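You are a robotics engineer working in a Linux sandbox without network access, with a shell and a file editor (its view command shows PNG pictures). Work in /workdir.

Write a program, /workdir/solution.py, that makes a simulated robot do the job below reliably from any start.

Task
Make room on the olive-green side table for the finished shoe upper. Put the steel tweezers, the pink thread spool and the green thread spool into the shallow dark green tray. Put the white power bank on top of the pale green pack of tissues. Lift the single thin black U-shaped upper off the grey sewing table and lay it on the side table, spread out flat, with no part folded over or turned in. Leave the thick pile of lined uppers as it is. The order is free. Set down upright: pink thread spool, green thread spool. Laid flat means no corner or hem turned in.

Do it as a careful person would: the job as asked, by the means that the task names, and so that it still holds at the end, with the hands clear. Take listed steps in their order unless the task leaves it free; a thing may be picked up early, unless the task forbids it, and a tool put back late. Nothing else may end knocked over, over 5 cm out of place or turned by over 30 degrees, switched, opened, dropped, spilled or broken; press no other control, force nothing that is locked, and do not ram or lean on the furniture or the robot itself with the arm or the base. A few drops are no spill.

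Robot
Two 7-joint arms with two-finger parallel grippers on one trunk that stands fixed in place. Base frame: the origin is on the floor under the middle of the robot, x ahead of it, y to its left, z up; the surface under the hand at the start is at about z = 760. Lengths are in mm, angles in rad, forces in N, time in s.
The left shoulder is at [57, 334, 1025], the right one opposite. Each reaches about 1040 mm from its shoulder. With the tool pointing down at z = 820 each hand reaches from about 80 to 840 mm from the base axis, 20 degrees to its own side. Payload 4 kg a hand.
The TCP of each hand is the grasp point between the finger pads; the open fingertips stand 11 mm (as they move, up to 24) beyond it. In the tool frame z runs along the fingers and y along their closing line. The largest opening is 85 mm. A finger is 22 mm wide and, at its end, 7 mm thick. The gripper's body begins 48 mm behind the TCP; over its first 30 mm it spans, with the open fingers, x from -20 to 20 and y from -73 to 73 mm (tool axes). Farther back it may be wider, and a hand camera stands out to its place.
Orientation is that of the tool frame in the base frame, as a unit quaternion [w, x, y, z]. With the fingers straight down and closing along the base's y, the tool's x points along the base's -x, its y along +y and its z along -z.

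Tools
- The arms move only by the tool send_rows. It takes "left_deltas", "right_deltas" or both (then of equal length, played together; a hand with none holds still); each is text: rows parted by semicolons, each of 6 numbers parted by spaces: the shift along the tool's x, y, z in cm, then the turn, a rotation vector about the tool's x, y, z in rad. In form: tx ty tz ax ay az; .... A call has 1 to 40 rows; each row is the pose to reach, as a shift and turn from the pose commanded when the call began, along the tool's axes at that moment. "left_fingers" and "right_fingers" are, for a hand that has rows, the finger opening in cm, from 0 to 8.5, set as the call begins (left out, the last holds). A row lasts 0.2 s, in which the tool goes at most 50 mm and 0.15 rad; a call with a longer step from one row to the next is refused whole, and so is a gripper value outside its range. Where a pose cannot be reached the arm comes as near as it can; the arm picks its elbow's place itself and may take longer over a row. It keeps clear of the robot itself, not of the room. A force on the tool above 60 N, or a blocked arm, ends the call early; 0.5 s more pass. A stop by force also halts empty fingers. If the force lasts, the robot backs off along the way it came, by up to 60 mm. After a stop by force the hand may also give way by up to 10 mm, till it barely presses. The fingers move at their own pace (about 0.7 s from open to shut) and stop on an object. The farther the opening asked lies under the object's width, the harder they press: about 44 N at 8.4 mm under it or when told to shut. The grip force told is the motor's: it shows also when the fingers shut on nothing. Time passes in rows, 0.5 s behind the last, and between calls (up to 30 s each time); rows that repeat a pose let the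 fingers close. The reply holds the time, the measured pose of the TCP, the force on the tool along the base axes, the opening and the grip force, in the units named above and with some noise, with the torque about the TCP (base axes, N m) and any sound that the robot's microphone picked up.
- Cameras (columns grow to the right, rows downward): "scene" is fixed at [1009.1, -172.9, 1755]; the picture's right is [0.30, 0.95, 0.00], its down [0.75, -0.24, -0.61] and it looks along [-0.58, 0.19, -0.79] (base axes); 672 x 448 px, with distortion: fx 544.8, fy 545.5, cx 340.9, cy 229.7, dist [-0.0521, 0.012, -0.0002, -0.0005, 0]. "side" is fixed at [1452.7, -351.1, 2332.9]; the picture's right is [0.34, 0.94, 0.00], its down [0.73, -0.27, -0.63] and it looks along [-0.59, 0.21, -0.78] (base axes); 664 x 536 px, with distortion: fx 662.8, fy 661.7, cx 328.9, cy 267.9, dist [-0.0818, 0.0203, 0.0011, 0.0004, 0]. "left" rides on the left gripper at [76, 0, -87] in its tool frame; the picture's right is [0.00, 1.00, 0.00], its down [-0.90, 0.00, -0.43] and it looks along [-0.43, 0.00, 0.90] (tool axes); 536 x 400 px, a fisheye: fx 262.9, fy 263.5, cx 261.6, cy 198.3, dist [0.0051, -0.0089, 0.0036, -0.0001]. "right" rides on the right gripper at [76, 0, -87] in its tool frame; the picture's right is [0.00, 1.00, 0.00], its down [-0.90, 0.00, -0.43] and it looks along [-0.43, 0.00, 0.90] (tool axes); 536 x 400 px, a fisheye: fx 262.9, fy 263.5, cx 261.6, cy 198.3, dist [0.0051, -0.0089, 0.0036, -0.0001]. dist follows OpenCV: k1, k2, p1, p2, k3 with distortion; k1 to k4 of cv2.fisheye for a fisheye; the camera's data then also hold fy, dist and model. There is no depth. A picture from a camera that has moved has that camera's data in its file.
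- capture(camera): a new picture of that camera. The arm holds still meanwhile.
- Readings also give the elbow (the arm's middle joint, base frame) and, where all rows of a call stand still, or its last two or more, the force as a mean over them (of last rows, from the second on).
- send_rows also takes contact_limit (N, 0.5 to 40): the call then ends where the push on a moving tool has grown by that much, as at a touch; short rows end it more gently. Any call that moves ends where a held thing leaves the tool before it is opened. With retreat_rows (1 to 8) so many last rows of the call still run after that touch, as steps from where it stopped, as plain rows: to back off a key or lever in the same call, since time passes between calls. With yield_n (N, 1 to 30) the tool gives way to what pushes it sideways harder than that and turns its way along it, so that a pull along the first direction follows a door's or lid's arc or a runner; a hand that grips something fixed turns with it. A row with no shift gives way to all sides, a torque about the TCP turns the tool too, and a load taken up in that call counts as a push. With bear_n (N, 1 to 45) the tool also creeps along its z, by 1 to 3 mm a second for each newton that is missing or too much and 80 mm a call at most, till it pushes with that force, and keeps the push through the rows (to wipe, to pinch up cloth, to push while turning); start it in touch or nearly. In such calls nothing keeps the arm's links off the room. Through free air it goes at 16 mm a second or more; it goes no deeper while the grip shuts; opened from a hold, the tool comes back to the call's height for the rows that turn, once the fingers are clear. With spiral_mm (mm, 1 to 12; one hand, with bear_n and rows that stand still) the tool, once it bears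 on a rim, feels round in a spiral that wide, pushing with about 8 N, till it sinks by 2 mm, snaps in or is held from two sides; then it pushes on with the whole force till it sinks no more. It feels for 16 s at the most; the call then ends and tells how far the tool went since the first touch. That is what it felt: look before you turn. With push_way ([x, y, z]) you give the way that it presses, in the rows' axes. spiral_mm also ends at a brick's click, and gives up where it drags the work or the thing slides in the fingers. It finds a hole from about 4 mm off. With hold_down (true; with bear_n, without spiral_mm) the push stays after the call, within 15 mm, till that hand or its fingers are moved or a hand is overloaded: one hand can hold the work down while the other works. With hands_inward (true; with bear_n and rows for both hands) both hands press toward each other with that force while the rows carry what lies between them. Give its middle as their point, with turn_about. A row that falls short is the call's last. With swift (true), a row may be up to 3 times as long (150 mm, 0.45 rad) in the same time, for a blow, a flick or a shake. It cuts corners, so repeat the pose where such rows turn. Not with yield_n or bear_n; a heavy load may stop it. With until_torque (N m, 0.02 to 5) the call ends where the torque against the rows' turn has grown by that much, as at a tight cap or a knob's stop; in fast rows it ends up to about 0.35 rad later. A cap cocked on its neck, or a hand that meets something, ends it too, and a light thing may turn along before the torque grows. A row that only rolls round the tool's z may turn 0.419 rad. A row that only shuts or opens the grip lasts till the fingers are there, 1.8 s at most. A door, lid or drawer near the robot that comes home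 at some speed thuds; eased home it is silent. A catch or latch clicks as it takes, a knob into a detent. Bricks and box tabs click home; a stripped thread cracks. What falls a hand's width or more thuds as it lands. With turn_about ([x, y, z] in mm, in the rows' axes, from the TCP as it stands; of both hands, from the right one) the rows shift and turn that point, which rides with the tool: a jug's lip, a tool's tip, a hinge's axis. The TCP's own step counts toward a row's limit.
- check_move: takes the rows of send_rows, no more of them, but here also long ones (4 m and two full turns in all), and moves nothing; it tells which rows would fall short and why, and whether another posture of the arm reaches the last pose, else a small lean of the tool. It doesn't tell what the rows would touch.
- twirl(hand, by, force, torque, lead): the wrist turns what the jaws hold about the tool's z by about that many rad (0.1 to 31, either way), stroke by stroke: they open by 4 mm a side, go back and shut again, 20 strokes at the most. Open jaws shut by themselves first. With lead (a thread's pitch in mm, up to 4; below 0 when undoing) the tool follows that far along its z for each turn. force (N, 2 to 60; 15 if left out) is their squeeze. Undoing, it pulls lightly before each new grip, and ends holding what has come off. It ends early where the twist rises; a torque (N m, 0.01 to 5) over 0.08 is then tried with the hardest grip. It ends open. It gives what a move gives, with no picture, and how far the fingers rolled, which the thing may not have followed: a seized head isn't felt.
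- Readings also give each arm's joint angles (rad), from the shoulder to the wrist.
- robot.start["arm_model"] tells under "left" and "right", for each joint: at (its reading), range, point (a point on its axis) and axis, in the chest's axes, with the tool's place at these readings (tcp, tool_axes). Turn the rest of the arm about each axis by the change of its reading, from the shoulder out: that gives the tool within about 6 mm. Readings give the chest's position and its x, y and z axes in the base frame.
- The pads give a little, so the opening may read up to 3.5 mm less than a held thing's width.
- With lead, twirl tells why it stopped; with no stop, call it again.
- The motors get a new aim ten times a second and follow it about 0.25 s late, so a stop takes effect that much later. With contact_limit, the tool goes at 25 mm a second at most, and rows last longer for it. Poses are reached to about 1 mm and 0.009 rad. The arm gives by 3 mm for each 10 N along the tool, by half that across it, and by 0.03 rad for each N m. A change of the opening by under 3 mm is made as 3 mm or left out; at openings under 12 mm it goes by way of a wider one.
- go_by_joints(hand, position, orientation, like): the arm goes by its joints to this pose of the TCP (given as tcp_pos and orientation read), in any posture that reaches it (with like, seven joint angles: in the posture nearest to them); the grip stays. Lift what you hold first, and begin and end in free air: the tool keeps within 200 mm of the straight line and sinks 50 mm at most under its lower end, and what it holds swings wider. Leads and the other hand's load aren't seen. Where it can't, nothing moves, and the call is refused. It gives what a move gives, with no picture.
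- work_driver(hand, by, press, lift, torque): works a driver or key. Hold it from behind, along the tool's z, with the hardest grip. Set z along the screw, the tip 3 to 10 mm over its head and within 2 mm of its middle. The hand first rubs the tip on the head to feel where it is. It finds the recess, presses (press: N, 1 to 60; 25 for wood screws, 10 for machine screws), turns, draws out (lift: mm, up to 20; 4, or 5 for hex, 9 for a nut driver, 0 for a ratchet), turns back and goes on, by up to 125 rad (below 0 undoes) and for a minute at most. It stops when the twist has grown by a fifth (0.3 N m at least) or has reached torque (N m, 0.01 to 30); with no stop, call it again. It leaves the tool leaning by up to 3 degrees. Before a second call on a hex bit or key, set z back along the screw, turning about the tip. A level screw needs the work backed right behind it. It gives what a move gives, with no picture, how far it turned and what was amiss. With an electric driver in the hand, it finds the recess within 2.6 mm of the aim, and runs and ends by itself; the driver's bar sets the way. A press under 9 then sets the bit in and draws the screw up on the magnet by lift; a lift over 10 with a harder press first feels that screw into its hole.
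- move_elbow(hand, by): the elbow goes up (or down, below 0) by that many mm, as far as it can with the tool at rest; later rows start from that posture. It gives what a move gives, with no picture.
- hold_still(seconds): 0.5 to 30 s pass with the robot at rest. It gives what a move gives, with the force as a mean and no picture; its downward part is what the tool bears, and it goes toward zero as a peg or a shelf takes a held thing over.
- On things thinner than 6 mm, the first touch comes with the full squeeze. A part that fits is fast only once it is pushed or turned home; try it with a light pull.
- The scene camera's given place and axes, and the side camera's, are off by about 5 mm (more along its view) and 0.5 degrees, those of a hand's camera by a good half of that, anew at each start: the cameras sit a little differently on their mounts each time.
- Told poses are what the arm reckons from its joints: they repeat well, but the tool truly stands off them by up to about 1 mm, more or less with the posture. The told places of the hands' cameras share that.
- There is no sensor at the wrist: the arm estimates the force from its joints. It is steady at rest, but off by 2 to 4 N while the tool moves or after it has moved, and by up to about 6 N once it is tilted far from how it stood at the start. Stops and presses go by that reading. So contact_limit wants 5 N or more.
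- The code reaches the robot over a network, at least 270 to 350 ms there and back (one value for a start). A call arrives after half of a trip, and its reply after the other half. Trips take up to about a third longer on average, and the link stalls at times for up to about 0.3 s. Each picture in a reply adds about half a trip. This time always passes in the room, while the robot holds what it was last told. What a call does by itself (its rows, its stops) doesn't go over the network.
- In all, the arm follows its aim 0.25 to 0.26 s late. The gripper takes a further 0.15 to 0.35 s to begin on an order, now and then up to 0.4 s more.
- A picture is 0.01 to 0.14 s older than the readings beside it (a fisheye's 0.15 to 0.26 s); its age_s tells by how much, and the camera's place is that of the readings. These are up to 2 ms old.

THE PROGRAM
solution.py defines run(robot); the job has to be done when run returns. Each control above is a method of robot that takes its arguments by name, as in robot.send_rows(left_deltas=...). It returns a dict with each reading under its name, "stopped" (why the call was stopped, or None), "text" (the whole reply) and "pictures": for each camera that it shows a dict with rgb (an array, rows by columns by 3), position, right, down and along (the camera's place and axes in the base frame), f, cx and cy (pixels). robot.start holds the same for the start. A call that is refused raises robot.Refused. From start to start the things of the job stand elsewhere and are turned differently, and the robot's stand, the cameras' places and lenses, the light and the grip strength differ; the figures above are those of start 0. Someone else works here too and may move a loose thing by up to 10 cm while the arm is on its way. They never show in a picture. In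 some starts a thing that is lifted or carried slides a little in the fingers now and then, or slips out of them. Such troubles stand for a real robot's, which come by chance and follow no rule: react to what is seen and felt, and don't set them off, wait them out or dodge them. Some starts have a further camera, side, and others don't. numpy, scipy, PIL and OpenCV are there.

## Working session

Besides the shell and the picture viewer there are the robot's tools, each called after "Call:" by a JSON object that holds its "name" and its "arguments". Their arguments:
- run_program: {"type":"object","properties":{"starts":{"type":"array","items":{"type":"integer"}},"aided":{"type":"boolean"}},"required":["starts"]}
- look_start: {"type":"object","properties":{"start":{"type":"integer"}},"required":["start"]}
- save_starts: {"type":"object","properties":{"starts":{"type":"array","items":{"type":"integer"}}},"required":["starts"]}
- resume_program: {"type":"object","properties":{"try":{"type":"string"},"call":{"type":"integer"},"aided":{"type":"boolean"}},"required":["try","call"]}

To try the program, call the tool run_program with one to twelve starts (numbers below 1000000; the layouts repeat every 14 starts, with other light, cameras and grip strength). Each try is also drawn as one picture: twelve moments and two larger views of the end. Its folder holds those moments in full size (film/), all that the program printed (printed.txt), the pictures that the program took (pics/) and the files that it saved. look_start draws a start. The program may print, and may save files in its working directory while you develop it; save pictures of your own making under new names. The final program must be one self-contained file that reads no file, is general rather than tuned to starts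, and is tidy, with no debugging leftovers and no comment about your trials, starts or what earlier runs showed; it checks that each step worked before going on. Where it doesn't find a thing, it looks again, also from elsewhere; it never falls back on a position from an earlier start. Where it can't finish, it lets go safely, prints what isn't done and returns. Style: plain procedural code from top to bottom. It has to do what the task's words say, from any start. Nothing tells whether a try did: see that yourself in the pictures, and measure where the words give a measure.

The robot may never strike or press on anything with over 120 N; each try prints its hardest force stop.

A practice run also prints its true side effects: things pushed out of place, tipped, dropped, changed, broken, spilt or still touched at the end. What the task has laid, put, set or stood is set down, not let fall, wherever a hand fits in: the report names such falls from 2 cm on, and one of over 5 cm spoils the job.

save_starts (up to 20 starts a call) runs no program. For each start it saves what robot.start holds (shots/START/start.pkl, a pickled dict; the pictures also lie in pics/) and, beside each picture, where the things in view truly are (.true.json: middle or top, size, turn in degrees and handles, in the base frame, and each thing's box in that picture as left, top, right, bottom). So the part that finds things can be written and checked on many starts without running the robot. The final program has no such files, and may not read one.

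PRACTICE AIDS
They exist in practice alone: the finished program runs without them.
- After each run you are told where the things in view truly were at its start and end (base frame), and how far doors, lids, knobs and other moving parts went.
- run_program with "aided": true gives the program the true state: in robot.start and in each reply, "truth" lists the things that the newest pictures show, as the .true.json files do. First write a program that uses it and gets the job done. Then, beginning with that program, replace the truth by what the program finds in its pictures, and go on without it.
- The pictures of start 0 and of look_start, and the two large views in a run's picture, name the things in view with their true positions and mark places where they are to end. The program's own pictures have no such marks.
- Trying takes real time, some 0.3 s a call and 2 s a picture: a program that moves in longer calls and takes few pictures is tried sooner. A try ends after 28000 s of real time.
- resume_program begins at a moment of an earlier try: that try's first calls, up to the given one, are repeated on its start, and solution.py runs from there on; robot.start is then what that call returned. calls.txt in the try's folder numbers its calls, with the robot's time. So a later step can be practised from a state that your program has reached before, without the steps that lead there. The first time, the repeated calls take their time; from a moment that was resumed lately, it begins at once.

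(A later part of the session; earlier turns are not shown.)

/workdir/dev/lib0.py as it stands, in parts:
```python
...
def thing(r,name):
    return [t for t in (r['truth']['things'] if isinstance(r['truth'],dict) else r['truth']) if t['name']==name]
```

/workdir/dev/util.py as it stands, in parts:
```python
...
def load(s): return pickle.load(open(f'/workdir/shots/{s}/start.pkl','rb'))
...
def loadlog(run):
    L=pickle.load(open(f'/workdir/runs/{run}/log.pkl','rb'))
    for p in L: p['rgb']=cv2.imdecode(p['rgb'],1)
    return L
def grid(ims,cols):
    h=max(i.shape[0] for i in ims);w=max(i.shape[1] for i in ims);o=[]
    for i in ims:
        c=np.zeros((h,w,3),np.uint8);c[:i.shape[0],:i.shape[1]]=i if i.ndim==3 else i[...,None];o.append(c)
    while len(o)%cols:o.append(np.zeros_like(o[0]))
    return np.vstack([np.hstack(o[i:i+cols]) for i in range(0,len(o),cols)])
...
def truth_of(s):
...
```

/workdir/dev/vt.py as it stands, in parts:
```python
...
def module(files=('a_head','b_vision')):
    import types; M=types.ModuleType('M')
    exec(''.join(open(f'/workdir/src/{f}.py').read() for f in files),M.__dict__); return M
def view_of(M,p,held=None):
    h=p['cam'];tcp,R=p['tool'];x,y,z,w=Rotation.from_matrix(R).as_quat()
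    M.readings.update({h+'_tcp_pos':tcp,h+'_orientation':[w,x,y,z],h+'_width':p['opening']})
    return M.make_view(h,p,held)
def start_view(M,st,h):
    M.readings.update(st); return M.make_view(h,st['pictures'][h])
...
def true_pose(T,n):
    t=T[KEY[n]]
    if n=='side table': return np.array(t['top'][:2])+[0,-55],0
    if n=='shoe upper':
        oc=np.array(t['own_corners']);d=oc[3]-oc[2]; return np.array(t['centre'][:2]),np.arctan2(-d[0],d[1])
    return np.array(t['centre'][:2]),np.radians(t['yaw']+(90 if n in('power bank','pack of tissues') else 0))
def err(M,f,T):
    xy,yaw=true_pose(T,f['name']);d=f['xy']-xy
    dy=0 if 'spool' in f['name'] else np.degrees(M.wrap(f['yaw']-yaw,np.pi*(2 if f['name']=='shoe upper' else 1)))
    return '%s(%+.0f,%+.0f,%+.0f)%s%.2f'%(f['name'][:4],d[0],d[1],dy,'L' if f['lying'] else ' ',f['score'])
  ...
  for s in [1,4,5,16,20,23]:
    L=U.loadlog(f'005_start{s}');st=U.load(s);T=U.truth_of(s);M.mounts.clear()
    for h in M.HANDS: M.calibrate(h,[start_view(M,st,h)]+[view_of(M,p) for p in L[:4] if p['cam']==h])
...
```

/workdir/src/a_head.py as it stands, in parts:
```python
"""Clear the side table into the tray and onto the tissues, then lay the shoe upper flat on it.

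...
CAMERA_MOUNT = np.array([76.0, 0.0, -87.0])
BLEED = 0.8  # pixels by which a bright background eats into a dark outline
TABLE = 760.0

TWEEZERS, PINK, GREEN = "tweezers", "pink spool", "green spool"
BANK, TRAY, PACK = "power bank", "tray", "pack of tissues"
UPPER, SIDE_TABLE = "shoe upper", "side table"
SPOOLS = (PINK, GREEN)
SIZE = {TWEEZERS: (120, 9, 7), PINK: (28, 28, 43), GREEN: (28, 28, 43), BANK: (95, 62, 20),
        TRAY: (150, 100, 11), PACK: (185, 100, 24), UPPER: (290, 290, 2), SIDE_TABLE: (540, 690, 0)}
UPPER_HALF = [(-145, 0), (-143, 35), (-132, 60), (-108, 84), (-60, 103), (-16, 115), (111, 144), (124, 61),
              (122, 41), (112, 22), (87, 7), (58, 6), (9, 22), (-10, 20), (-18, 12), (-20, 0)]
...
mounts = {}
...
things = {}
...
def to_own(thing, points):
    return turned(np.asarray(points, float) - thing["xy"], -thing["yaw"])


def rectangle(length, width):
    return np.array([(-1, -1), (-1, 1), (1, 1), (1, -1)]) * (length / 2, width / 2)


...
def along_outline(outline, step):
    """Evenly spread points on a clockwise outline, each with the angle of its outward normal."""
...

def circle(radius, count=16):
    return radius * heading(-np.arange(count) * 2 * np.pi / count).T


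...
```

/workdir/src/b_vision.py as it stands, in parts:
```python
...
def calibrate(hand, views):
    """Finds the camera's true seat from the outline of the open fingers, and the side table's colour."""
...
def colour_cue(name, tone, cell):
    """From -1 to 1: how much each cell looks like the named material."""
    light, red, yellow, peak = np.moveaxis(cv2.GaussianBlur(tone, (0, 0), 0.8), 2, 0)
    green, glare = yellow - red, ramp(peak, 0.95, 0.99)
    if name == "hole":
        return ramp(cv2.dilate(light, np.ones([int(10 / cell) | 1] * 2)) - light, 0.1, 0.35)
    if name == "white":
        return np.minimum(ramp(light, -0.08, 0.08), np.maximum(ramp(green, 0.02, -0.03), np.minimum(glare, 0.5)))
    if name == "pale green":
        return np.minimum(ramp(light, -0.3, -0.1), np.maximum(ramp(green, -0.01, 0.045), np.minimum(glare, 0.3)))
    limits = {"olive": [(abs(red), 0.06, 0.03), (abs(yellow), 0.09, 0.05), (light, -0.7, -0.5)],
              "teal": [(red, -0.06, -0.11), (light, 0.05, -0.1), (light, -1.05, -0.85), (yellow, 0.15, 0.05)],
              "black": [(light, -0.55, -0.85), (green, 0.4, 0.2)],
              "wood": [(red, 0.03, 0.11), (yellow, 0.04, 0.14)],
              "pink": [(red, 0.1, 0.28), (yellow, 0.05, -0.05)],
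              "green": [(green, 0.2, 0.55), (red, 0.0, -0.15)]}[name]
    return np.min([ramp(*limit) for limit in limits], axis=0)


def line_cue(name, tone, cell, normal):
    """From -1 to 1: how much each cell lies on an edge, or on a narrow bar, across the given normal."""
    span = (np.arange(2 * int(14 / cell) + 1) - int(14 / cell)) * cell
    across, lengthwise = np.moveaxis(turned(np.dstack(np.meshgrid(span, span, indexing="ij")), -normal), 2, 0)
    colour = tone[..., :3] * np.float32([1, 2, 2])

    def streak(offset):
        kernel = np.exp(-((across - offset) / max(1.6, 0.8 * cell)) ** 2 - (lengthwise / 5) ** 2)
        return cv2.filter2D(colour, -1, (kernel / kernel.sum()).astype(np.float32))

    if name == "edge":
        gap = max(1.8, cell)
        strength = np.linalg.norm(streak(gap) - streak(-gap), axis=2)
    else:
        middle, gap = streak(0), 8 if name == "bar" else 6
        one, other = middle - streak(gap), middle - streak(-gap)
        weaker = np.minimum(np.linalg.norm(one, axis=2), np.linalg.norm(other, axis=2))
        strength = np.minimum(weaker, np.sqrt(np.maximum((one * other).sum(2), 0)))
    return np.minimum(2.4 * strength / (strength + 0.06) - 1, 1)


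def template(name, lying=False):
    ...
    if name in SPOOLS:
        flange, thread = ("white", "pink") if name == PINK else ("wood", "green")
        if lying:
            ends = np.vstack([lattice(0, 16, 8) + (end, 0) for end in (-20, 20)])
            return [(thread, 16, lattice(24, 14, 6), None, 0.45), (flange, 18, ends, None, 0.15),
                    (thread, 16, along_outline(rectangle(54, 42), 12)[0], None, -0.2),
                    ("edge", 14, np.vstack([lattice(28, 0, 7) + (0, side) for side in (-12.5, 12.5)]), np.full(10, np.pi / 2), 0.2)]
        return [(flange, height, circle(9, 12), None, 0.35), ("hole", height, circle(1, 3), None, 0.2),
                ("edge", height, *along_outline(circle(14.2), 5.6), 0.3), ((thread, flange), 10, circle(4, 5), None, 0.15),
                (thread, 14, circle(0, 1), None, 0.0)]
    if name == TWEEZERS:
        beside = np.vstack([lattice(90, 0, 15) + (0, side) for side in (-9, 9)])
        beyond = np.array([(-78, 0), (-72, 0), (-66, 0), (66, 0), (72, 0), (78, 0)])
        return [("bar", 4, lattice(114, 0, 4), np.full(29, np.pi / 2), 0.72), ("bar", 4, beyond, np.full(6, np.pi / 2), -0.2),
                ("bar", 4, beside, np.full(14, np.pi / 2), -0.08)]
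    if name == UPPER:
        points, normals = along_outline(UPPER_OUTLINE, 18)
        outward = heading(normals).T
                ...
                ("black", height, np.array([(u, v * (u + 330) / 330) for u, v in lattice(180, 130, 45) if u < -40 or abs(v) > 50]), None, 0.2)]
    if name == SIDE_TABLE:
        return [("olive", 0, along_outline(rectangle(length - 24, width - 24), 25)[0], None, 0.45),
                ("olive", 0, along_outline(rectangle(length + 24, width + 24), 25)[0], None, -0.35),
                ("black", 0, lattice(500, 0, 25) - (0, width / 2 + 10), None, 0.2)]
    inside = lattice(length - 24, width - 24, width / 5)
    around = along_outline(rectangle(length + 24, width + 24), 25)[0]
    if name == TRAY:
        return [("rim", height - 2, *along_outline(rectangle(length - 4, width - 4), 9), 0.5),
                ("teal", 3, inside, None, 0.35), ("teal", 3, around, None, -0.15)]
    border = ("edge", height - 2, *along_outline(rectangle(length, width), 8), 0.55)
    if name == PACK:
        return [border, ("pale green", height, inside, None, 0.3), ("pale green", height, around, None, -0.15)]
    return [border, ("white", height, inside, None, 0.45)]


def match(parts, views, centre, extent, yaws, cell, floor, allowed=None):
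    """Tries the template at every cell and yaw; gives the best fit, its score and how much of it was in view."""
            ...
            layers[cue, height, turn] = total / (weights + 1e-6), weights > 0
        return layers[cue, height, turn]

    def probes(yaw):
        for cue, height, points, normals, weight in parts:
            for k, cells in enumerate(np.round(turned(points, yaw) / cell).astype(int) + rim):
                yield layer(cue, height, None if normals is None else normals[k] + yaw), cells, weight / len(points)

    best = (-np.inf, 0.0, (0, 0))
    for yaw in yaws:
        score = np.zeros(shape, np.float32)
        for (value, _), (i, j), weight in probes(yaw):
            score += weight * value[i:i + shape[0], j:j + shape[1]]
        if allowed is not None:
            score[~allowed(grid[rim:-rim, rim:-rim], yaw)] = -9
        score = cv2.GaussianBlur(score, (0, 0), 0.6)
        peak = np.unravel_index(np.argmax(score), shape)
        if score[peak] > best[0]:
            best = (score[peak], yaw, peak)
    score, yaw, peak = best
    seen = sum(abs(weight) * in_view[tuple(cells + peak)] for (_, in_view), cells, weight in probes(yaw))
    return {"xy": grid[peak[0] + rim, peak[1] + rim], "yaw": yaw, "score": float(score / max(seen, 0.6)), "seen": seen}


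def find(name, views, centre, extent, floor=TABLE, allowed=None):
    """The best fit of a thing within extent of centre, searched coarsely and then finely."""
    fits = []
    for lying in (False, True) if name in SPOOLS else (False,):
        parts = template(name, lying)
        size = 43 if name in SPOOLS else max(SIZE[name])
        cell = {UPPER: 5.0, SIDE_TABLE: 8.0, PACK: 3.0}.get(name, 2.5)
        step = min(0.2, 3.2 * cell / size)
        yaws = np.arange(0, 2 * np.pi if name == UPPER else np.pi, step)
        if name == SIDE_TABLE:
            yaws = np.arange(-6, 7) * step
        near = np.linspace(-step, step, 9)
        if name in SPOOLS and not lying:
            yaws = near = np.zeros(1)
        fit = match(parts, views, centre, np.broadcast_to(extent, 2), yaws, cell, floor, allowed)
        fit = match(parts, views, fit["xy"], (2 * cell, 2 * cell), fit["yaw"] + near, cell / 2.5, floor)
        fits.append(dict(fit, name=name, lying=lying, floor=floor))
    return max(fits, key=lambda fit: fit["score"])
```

```bash
cd /workdir; python3 - <<'E'
s=open('src/a_head.py').read()
s=s.replace("BLEED = 0.8","BLEED = 0.9")
s=s.replace("TRAY: (150, 100, 11), PACK: (185, 100, 24)","TRAY: (148, 99, 11), PACK: (183, 100, 24)")
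s=s.replace("UPPER_HALF =","MACHINE_GAP = 550  # from the side table's edge across the sewing table to the machine's head\nUPPER_HALF =")
s=s.replace("def circle(",'''def outside_by(thing, points):
    """How far points lie outside a thing's footprint; negative inside."""
    own = to_own(thing, points)
    length, width = (43, 28) if thing["lying"] else SIZE[thing["name"]][:2]
    if thing["name"] in SPOOLS and not thing["lying"]:
        return np.linalg.norm(own, axis=-1) - width / 2
    over = np.abs(own) - (length / 2, width / 2)
    return np.linalg.norm(np.maximum(over, 0), axis=-1) + np.minimum(over.max(-1), 0)


def from_machine(points):
    """How far points stand to the left of the sewing machine's head."""
    return to_own(things[SIDE_TABLE], points)[..., 1] + SIZE[SIDE_TABLE][1] / 2 + MACHINE_GAP


def circle(''')
open('src/a_head.py','w').write(s)
s=open('src/b_vision.py').read()
s=s.replace('''        return [("rim", height - 2, *along_outline(rectangle(length - 4, width - 4), 9), 0.5),
                ("teal", 3, inside, None, 0.35), ("teal", 3, around, None, -0.15)]''','''        return [("edge", height - 2, *along_outline(rectangle(length, width), 9), 0.3), ("teal", 3, inside, None, 0.3),
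                ("dark", height - 2, along_outline(rectangle(length - 6, width - 6), 9)[0], None, 0.2),
                ("dark", height - 2, along_outline(rectangle(length + 8, width + 8), 9)[0], None, -0.2)]''')
s=s.replace('''        middle, gap = streak(0), 8 if name == "bar" else 6
        one, other = middle - streak(gap), middle - streak(-gap)''','''        middle = streak(0)
        one, other = middle - streak(8), middle - streak(-8)''')
s=s.replace('''              "black":''','''              "dark": [(light, -0.25, -0.55)],
              "black":''')
s=s.replace(''', ((thread, flange), 10, circle(4, 5), None, 0.15),
                (thread, 14, circle(0, 1), None, 0.0)]''',''', ((thread, flange), 10, circle(4, 5), None, 0.15)]''')
s=s.replace("~allowed(grid[rim:-rim, rim:-rim], yaw)","barred").replace('''        if allowed is not None:
            score[barred] = -9
''','''        score[barred] = -9
''').replace('''    best = (-np.inf, 0.0, (0, 0))
''','''    barred = ~allowed(grid[rim:-rim, rim:-rim]) if allowed else np.zeros(shape, bool)
    best = (-np.inf, 0.0, (0, 0))
''')
s=s.replace('''        fit = match(parts, views, fit["xy"], (2 * cell''','''        if fit["score"] > 0:
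            fit = match(parts, views, fit["xy"], (2 * cell''')
s+='''

def spot(name, views, centre, extent, side_table_only=False):
    """A thing's pose if the views show it near centre, at a place where it can lie; else None."""
    def on_tables(points):
        if side_table_only:
            return outside_by(things[SIDE_TABLE], points) < 0
        depth, width = SIZE[SIDE_TABLE][:2]
        own = to_own(things[SIDE_TABLE], points)
        return (np.abs(own[..., 0]) < depth / 2) & (own[..., 1] < width / 2) & (from_machine(points) > 30)

    def on_pack(points):
        return outside_by(things[PACK], points) < 0

    def allowed(points):
        free = on_tables(points)
        if name == UPPER:
            free &= from_machine(points) > 220
        if name == TWEEZERS and TRAY in things:
            free &= np.abs(outside_by(things[TRAY], points) + 2) > 7
        if name in (TWEEZERS, BANK) + SPOOLS and PACK in things:
            free &= outside_by(things[PACK], points) > (12 if name == TWEEZERS else 0)
        return free

    fits = [find(name, views, centre, extent, TABLE, allowed)]
    if name in (BANK,) + SPOOLS and PACK in things and outside_by(things[PACK], centre) < np.max(extent) and not side_table_only:
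        fits.append(find(name, views, centre, extent, TABLE + SIZE[PACK][2], on_pack))
    fit = max(fits, key=lambda fit: fit["score"])
    return fit if fit["score"] > LEAST_SCORE[name] and fit["seen"] > 0.45 else None
'''
open('src/b_vision.py','w').write(s)
s=open('src/a_head.py').read()
s=s.replace("UPPER_HALF =","LEAST_SCORE = {TWEEZERS: 0.45, PINK: 0.55, GREEN: 0.55, BANK: 0.6, TRAY: 0.45, PACK: 0.45, UPPER: 0.5, SIDE_TABLE: 0.4}\nUPPER_HALF =")
open('src/a_head.py','w').write(s)
E
cat > dev/vt2.py <<'E'
from vt import *
M=module()
for k in M.LEAST_SCORE: M.LEAST_SCORE[k]=-9
names=['tweezers','pink spool','green spool','power bank','tray','pack of tissues','shoe upper']
for s in [1,4,5,16,20,23]:
    L=U.loadlog(f'005_start{s}');st=U.load(s);T=U.truth_of(s);M.mounts.clear();M.things.clear()
    for h in M.HANDS: M.calibrate(h,[start_view(M,st,h)]+[view_of(M,p) for p in L[:4] if p['cam']==h])
    V=[view_of(M,p) for p in L];t=time.time()
    M.things['side table']=tb=M.find('side table',V[:4],(520,340),130);out=[err(M,tb,T)];neg=[]
    for n in names[4:]+names[:4]:
        side=n in names[:4]
        f=M.spot(n,V[:4],tb['xy']-(0,0 if side else 620),(280,350) if side else (280,330),side);M.things[n]=f;out.append(err(M,f,T))
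    print(s,*out,'t=%.0f'%(time.time()-t))
    print('  close',*[err(M,M.spot(n,[v],true_pose(T,n)[0]+5,40),T) for n,v in zip(names,V[4:])])
    f0=M.find
    for n in names:
        xy=true_pose(T,n)[0];r={'shoe upper':150,'pack of tissues':70}.get(n,60)
        M.find=lambda a,b,c,d,e,al:f0(a,b,c,d,e,lambda p:al(p)&(np.linalg.norm(p-xy,axis=-1)>r))
        fs=[M.spot(n,V[:4],tb['xy']-(0,280),(280,620))]+[M.spot(n,[v],v['tcp'][:2],130) for v in V[4:]]
        fs=[f or {'score':-1,'xy':np.zeros(2)} for f in fs];w=max(fs[1:],key=lambda f:f['score'])
        neg.append('%s %.2f%s %.2f%s'%(n[:4],fs[0]['score'],fs[0]['xy'].astype(int),w['score'],w['xy'].astype(int)))
    M.find=f0
    print('  neg  ',' | '.join(neg))
E
cd dev; time python3 vt2.py
```

```text
1 side(+13,+5,+0) 0.79 tray(+3,+0,+1) 0.84 pack(-1,+1,+1) 0.88 shoe(+2,+1,+0) 0.95 twee(+1,+0,+1) 0.68 pink(+1,-0,+0) 0.94 gree(+2,+2,+0) 0.97 powe(+1,+0,+1) 0.87 t=11
  close twee(+1,+2,+2) 0.81 pink(+0,+0,+0) 0.97 gree(+0,+0,+0) 0.98 powe(+2,-2,+1) 0.92 tray(+2,+2,+0) 0.94 pack(+1,+0,+1) 0.88 shoe(+0,+0,-0) 0.96
  neg   twee 0.85[ 718 -413] 0.70[464 177] | pink 0.57[213 531] 0.79[ 412 -196] | gree 0.44[287 645] -0.10[513 -73] | powe 0.61[ 637 -301] 0.70[ 459 -516] | tray 0.22[ 277 -120] 0.32[ 282 -128] | pack 0.23[ 396 -509] 0.46[ 251 -522] | shoe 0.17[228   1] 0.24[ 451 -265]
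4 side(+14,+5,+0) 0.81 tray(+4,+1,-0) 0.90 pack(+2,-0,+0) 0.54 shoe(+3,+1,+0) 0.94 twee(+2,+4,-0) 0.76 pink(+2,+2,+0) 0.69 gree(+2,+2,+0) 0.81 powe(+2,+0,-0) 0.81 t=11
  close twee(+0,+4,-0) 0.83 pink(+2,+0,+0) 0.94 gree(+0,+1,+0) 0.98 powe(+2,+0,-0) 0.90 tray(+2,-1,-0) 0.98 pack(+2,-1,+0) 0.57 shoe(+3,+0,+0) 0.96
  neg   twee 0.81[ 829 -413] 0.61[514 314] | pink 0.45[ 707 -354] 0.37[ 687 -168] | gree 0.32[334 645] 0.64[312 533] | powe 0.56[ 811 -118] 0.58[ 806 -108] | tray 0.15[ 348 -355] 0.29[ 349 -354] | pack 0.16[ 557 -489] 0.16[ 563 -487] | shoe 0.25[325 608] 0.25[ 544 -259]
5 side(+14,+4,+0) 0.87 tray(+4,-1,-1) 0.93 pack(+2,-1,+0) 0.86 shoe(+3,-1,+0) 0.95 twee(+30,+270,-1) 0.56 pink(+2,-2,+0) 0.86 gree(+3,-1,+0) 1.00 powe(+4,-1,+1) 0.91 t=10
  close twee(+4,-2,+1) 0.82 pink(+4,-1,+0) 0.95 gree(+4,+1,+0) 1.00 powe(+2,+0,+1) 0.95 tray(+2,+1,-1) 0.97 pack(+3,-1,+0) 0.86 shoe(+3,+2,+0) 0.96
  neg   twee 0.77[ 639 -428] 0.77[ 391 -300] | pink 0.70[ 711 -293] 0.74[ 566 -269] | gree 0.26[332 715] -1.00[0 0] | powe 0.51[ 475 -323] 0.71[ 581 -229] | tray 0.17[ 399 -251] 0.35[ 409 -249] | pack 0.29[ 569 -421] 0.35[ 568 -424] | shoe 0.28[832 -45] 0.13[690  99]
16 side(+14,+7,+0) 0.85 tray(+6,+0,-1) 0.85 pack(+3,+2,-1) 0.78 shoe(+3,+2,+0) 0.94 twee(-75,+321,+69) 0.58 pink(+0,-0,+0) 0.94 gree(+2,+0,+0) 0.87 powe(+2,-0,+0) 0.95 t=10
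  close twee(+0,+0,+3) 0.88 pink(+2,+1,+0) 0.98 gree(+0,+0,+0) 0.96 powe(-2,+2,+0) 0.92 tray(+2,+2,-0) 0.89 pack(+3,+1,-1) 0.92 shoe(+3,+3,-0) 0.95
  neg   twee 0.82[ 769 -321] 0.72[ 316 -218] | pink 0.66[ 706 -282] 0.71[ 525 -252] | gree 0.27[321 707] -1.00[0 0] | powe 0.66[ 356 -248] 0.80[ 365 -260] | tray 0.14[ 445 -318] 0.16[ 441 -315] | pack 0.35[ 575 -429] 0.25[ 572 -282] | shoe 0.22[819 -25] 0.24[486 732]
20 side(+18,+3,+0) 0.79 tray(+3,-3,+0) 0.79 pack(+2,-3,+1) 0.85 shoe(+2,-1,+0) 0.93 twee(-80,-9,+61) 0.46 pink(+1,+1,+0) 0.96 gree(+0,+0,+0) 0.85 powe(+2,+0,+1) 0.77 t=11
  close twee(+0,+1,+1) 0.87 pink(+2,+1,+0) 0.98 gree(+0,+0,+0) 0.98 powe(+1,-2,-0) 0.95 tray(+2,+1,+0) 0.91 pack(+2,-1,+1) 0.93 shoe(+3,-2,+1) 0.96
  neg   twee 0.76[ 686 -421] 0.73[446 -62] | pink 0.56[ 359 -542] 0.65[ 403 -143] | gree 0.25[228 463] -0.09[515 -76] | powe 0.67[ 639 -301] 0.78[ 273 -202] | tray 0.18[260 -96] 0.25[260 -97] | pack 0.22[ 276 -440] 0.26[320 -19] | shoe 0.19[231 618] 0.26[ 443 -262]
23 side(+18,+8,+0) 0.76 tray(+4,+1,-0) 0.95 pack(+2,+2,-1) 0.83 shoe(+4,+1,+0) 0.91 twee(+90,+161,+2) 0.36 pink(+2,+3,+0) 0.93 gree(+2,+2,+0) 0.89 powe(+4,+3,+2) 0.80 t=11
  close twee(+3,-3,-0) 0.82 pink(+2,+2,+0) 0.96 gree(+4,-1,+0) 0.99 powe(+2,-2,+2) 0.95 tray(+4,-1,-1) 0.96 pack(+2,+0,+1) 0.85 shoe(+3,-2,+0) 0.96
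  neg   twee 0.75[ 668 -422] 0.70[358 251] | pink 0.48[ 617 -354] 0.73[ 515 -476] | gree 0.29[301 634] -0.11[513 -76] | powe 0.66[ 642 -301] 0.62[ 706 -109] | tray 0.26[ 344 -419] 0.27[ 342 -419] | pack 0.19[ 485 -519] 0.26[ 486 -523] | shoe 0.18[235 645] 0.26[ 441 -259]
real	4m32.929s
user	4m30.925s
sys	0m2.215s
```

```bash
cd /workdir && ls -la . dev src && cat src/a_head.py
```

```text
.:
total 40
drwxr-xr-x  8 agent agent 4096 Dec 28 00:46 .
drwxr-xr-x 22 root  root  4096 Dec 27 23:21 ..
drwxr-xr-x  2 agent agent 4096 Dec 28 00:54 dev
drwxr-xr-x  2 agent agent 4096 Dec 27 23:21 pics
drwxr-xr-x 14 agent agent 4096 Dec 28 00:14 runs
drwxr-xr-x 62 agent agent 4096 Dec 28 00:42 shots
-rw-r--r--  1 agent agent 6106 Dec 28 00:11 solution.py
drwxr-xr-x  2 agent agent 4096 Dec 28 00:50 src
drwxr-xr-x  3 agent agent 4096 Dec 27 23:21 start0

dev:
total 10760
drwxr-xr-x 2 agent agent    4096 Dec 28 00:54 .
drwxr-xr-x 8 agent agent    4096 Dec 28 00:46 ..
-rw-r--r-- 1 agent agent    4478 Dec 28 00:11 core0.py
-rw-r--r-- 1 agent agent    1401 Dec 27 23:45 e1.py
-rw-r--r-- 1 agent agent     751 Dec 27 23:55 e2.py
-rw-r--r-- 1 agent agent    1628 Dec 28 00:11 e3.py
-rw-r--r-- 1 agent agent 1097701 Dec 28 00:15 h.png
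-rw-r--r-- 1 agent agent    2911 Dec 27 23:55 lib0.py
-rw-r--r-- 1 agent agent  680261 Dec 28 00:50 m.png
-rw-r--r-- 1 agent agent     622 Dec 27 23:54 mont.py
-rw-r--r-- 1 agent agent 1143999 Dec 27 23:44 o.png
-rw-r--r-- 1 agent agent 2552024 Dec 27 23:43 sheet0.png
-rw-r--r-- 1 agent agent 2729811 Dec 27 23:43 sheet1.png
-rw-r--r-- 1 agent agent 2745458 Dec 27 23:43 sheet2.png
-rw-r--r-- 1 agent agent    2029 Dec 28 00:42 util.py
-rw-r--r-- 1 agent agent    2426 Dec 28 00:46 vt.py
-rw-r--r-- 1 agent agent    1455 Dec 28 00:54 vt2.py

src:
total 32
drwxr-xr-x 2 agent agent  4096 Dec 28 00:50 .
drwxr-xr-x 8 agent agent  4096 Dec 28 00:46 ..
-rw-r--r-- 1 agent agent  4352 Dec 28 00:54 a_head.py
-rw-r--r-- 1 agent agent 14360 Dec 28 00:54 b_vision.py
"""Clear the side table into the tray and onto the tissues, then lay the shoe upper flat on it.

A hand pose is (x, y, z, yaw, pitch): yaw is the side of the hand that its camera is on, and pitch
leans the fingers toward that side. The line along which the fingers close always stays level.
"""
import cv2
import numpy as np
from scipy.spatial.transform import Rotation

HANDS = ("left", "right")
SHOULDER = {"left": np.array([57.0, 334.0, 1025.0]), "right": np.array([57.0, -334.0, 1025.0])}
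UPPER_ARM, FOREARM, TOOL = 421.0, 314.0, 309.5
CAMERA_MOUNT = np.array([76.0, 0.0, -87.0])
BLEED = 0.9  # pixels by which a bright background eats into a dark outline
TABLE = 760.0

TWEEZERS, PINK, GREEN = "tweezers", "pink spool", "green spool"
BANK, TRAY, PACK = "power bank", "tray", "pack of tissues"
UPPER, SIDE_TABLE = "shoe upper", "side table"
SPOOLS = (PINK, GREEN)
SIZE = {TWEEZERS: (120, 9, 7), PINK: (28, 28, 43), GREEN: (28, 28, 43), BANK: (95, 62, 20),
        TRAY: (148, 99, 11), PACK: (183, 100, 24), UPPER: (290, 290, 2), SIDE_TABLE: (540, 690, 0)}
MACHINE_GAP = 550  # from the side table's edge across the sewing table to the machine's head
LEAST_SCORE = {TWEEZERS: 0.45, PINK: 0.55, GREEN: 0.55, BANK: 0.6, TRAY: 0.45, PACK: 0.45, UPPER: 0.5, SIDE_TABLE: 0.4}
UPPER_HALF = [(-145, 0), (-143, 35), (-132, 60), (-108, 84), (-60, 103), (-16, 115), (111, 144), (124, 61),
              (122, 41), (112, 22), (87, 7), (58, 6), (9, 22), (-10, 20), (-18, 12), (-20, 0)]
UPPER_OUTLINE = np.array(UPPER_HALF + [(u, -v) for u, v in UPPER_HALF[-2:0:-1]], float)

readings = {}
aim = {}
mounts = {}
olive = {}
things = {}


# ---------------------------------------------------------------- geometry

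def wrap(angle, period=2 * np.pi):
    return (angle + period / 2) % period - period / 2


def heading(angle):
    return np.array([np.cos(angle), np.sin(angle)])


def turned(points, angle):
    c, s = heading(angle)
    return np.asarray(points, float) @ np.array([[c, s], [-s, c]])


def to_base(thing, points):
    return thing["xy"] + turned(points, thing["yaw"])


def to_own(thing, points):
    return turned(np.asarray(points, float) - thing["xy"], -thing["yaw"])


def rectangle(length, width):
    return np.array([(-1, -1), (-1, 1), (1, 1), (1, -1)]) * (length / 2, width / 2)


def lattice(length, width, step):
    axes = [np.linspace(-side / 2, side / 2, int(side // step) + 1) if side >= step else [0.0] for side in (length, width)]
    return np.stack(np.meshgrid(*axes, indexing="ij"), -1).reshape(-1, 2)


def along_outline(outline, step):
    """Evenly spread points on a clockwise outline, each with the angle of its outward normal."""
    closed = np.vstack([outline, outline[:1]])
    sides = np.diff(closed, axis=0)
    marks = np.r_[0, np.cumsum(np.hypot(*sides.T))]
    count = int(np.ceil(marks[-1] / step))
    at = (np.arange(count) + 0.5) / count * marks[-1]
    side = sides[np.searchsorted(marks, at) - 1]
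    return np.c_[np.interp(at, marks, closed[:, 0]), np.interp(at, marks, closed[:, 1])], np.arctan2(side[:, 0], -side[:, 1])


def outside_by(thing, points):
    """How far points lie outside a thing's footprint; negative inside."""
    own = to_own(thing, points)
    length, width = (43, 28) if thing["lying"] else SIZE[thing["name"]][:2]
    if thing["name"] in SPOOLS and not thing["lying"]:
        return np.linalg.norm(own, axis=-1) - width / 2
    over = np.abs(own) - (length / 2, width / 2)
    return np.linalg.norm(np.maximum(over, 0), axis=-1) + np.minimum(over.max(-1), 0)


def from_machine(points):
    """How far points stand to the left of the sewing machine's head."""
    return to_own(things[SIDE_TABLE], points)[..., 1] + SIZE[SIDE_TABLE][1] / 2 + MACHINE_GAP


def circle(radius, count=16):
    return radius * heading(-np.arange(count) * 2 * np.pi / count).T


def tool_axes(yaw, pitch):
    c, s, cp, sp = np.cos(yaw), np.sin(yaw), np.cos(pitch), np.sin(pitch)
    return np.array([[cp * c, s, sp * c], [cp * s, -c, sp * s], [sp, 0.0, -cp]])


def tip_length(opening):
    """How far the fingertips stand beyond the TCP; they swing on 57 mm links."""
    return np.sqrt(57.0**2 - (opening / 2 - 5.5) ** 2) - 32.5


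def measured(hand):
    w, x, y, z = readings[hand + "_orientation"]
    return np.array(readings[hand + "_tcp_pos"], float), Rotation.from_quat([x, y, z, w]).as_matrix()
```

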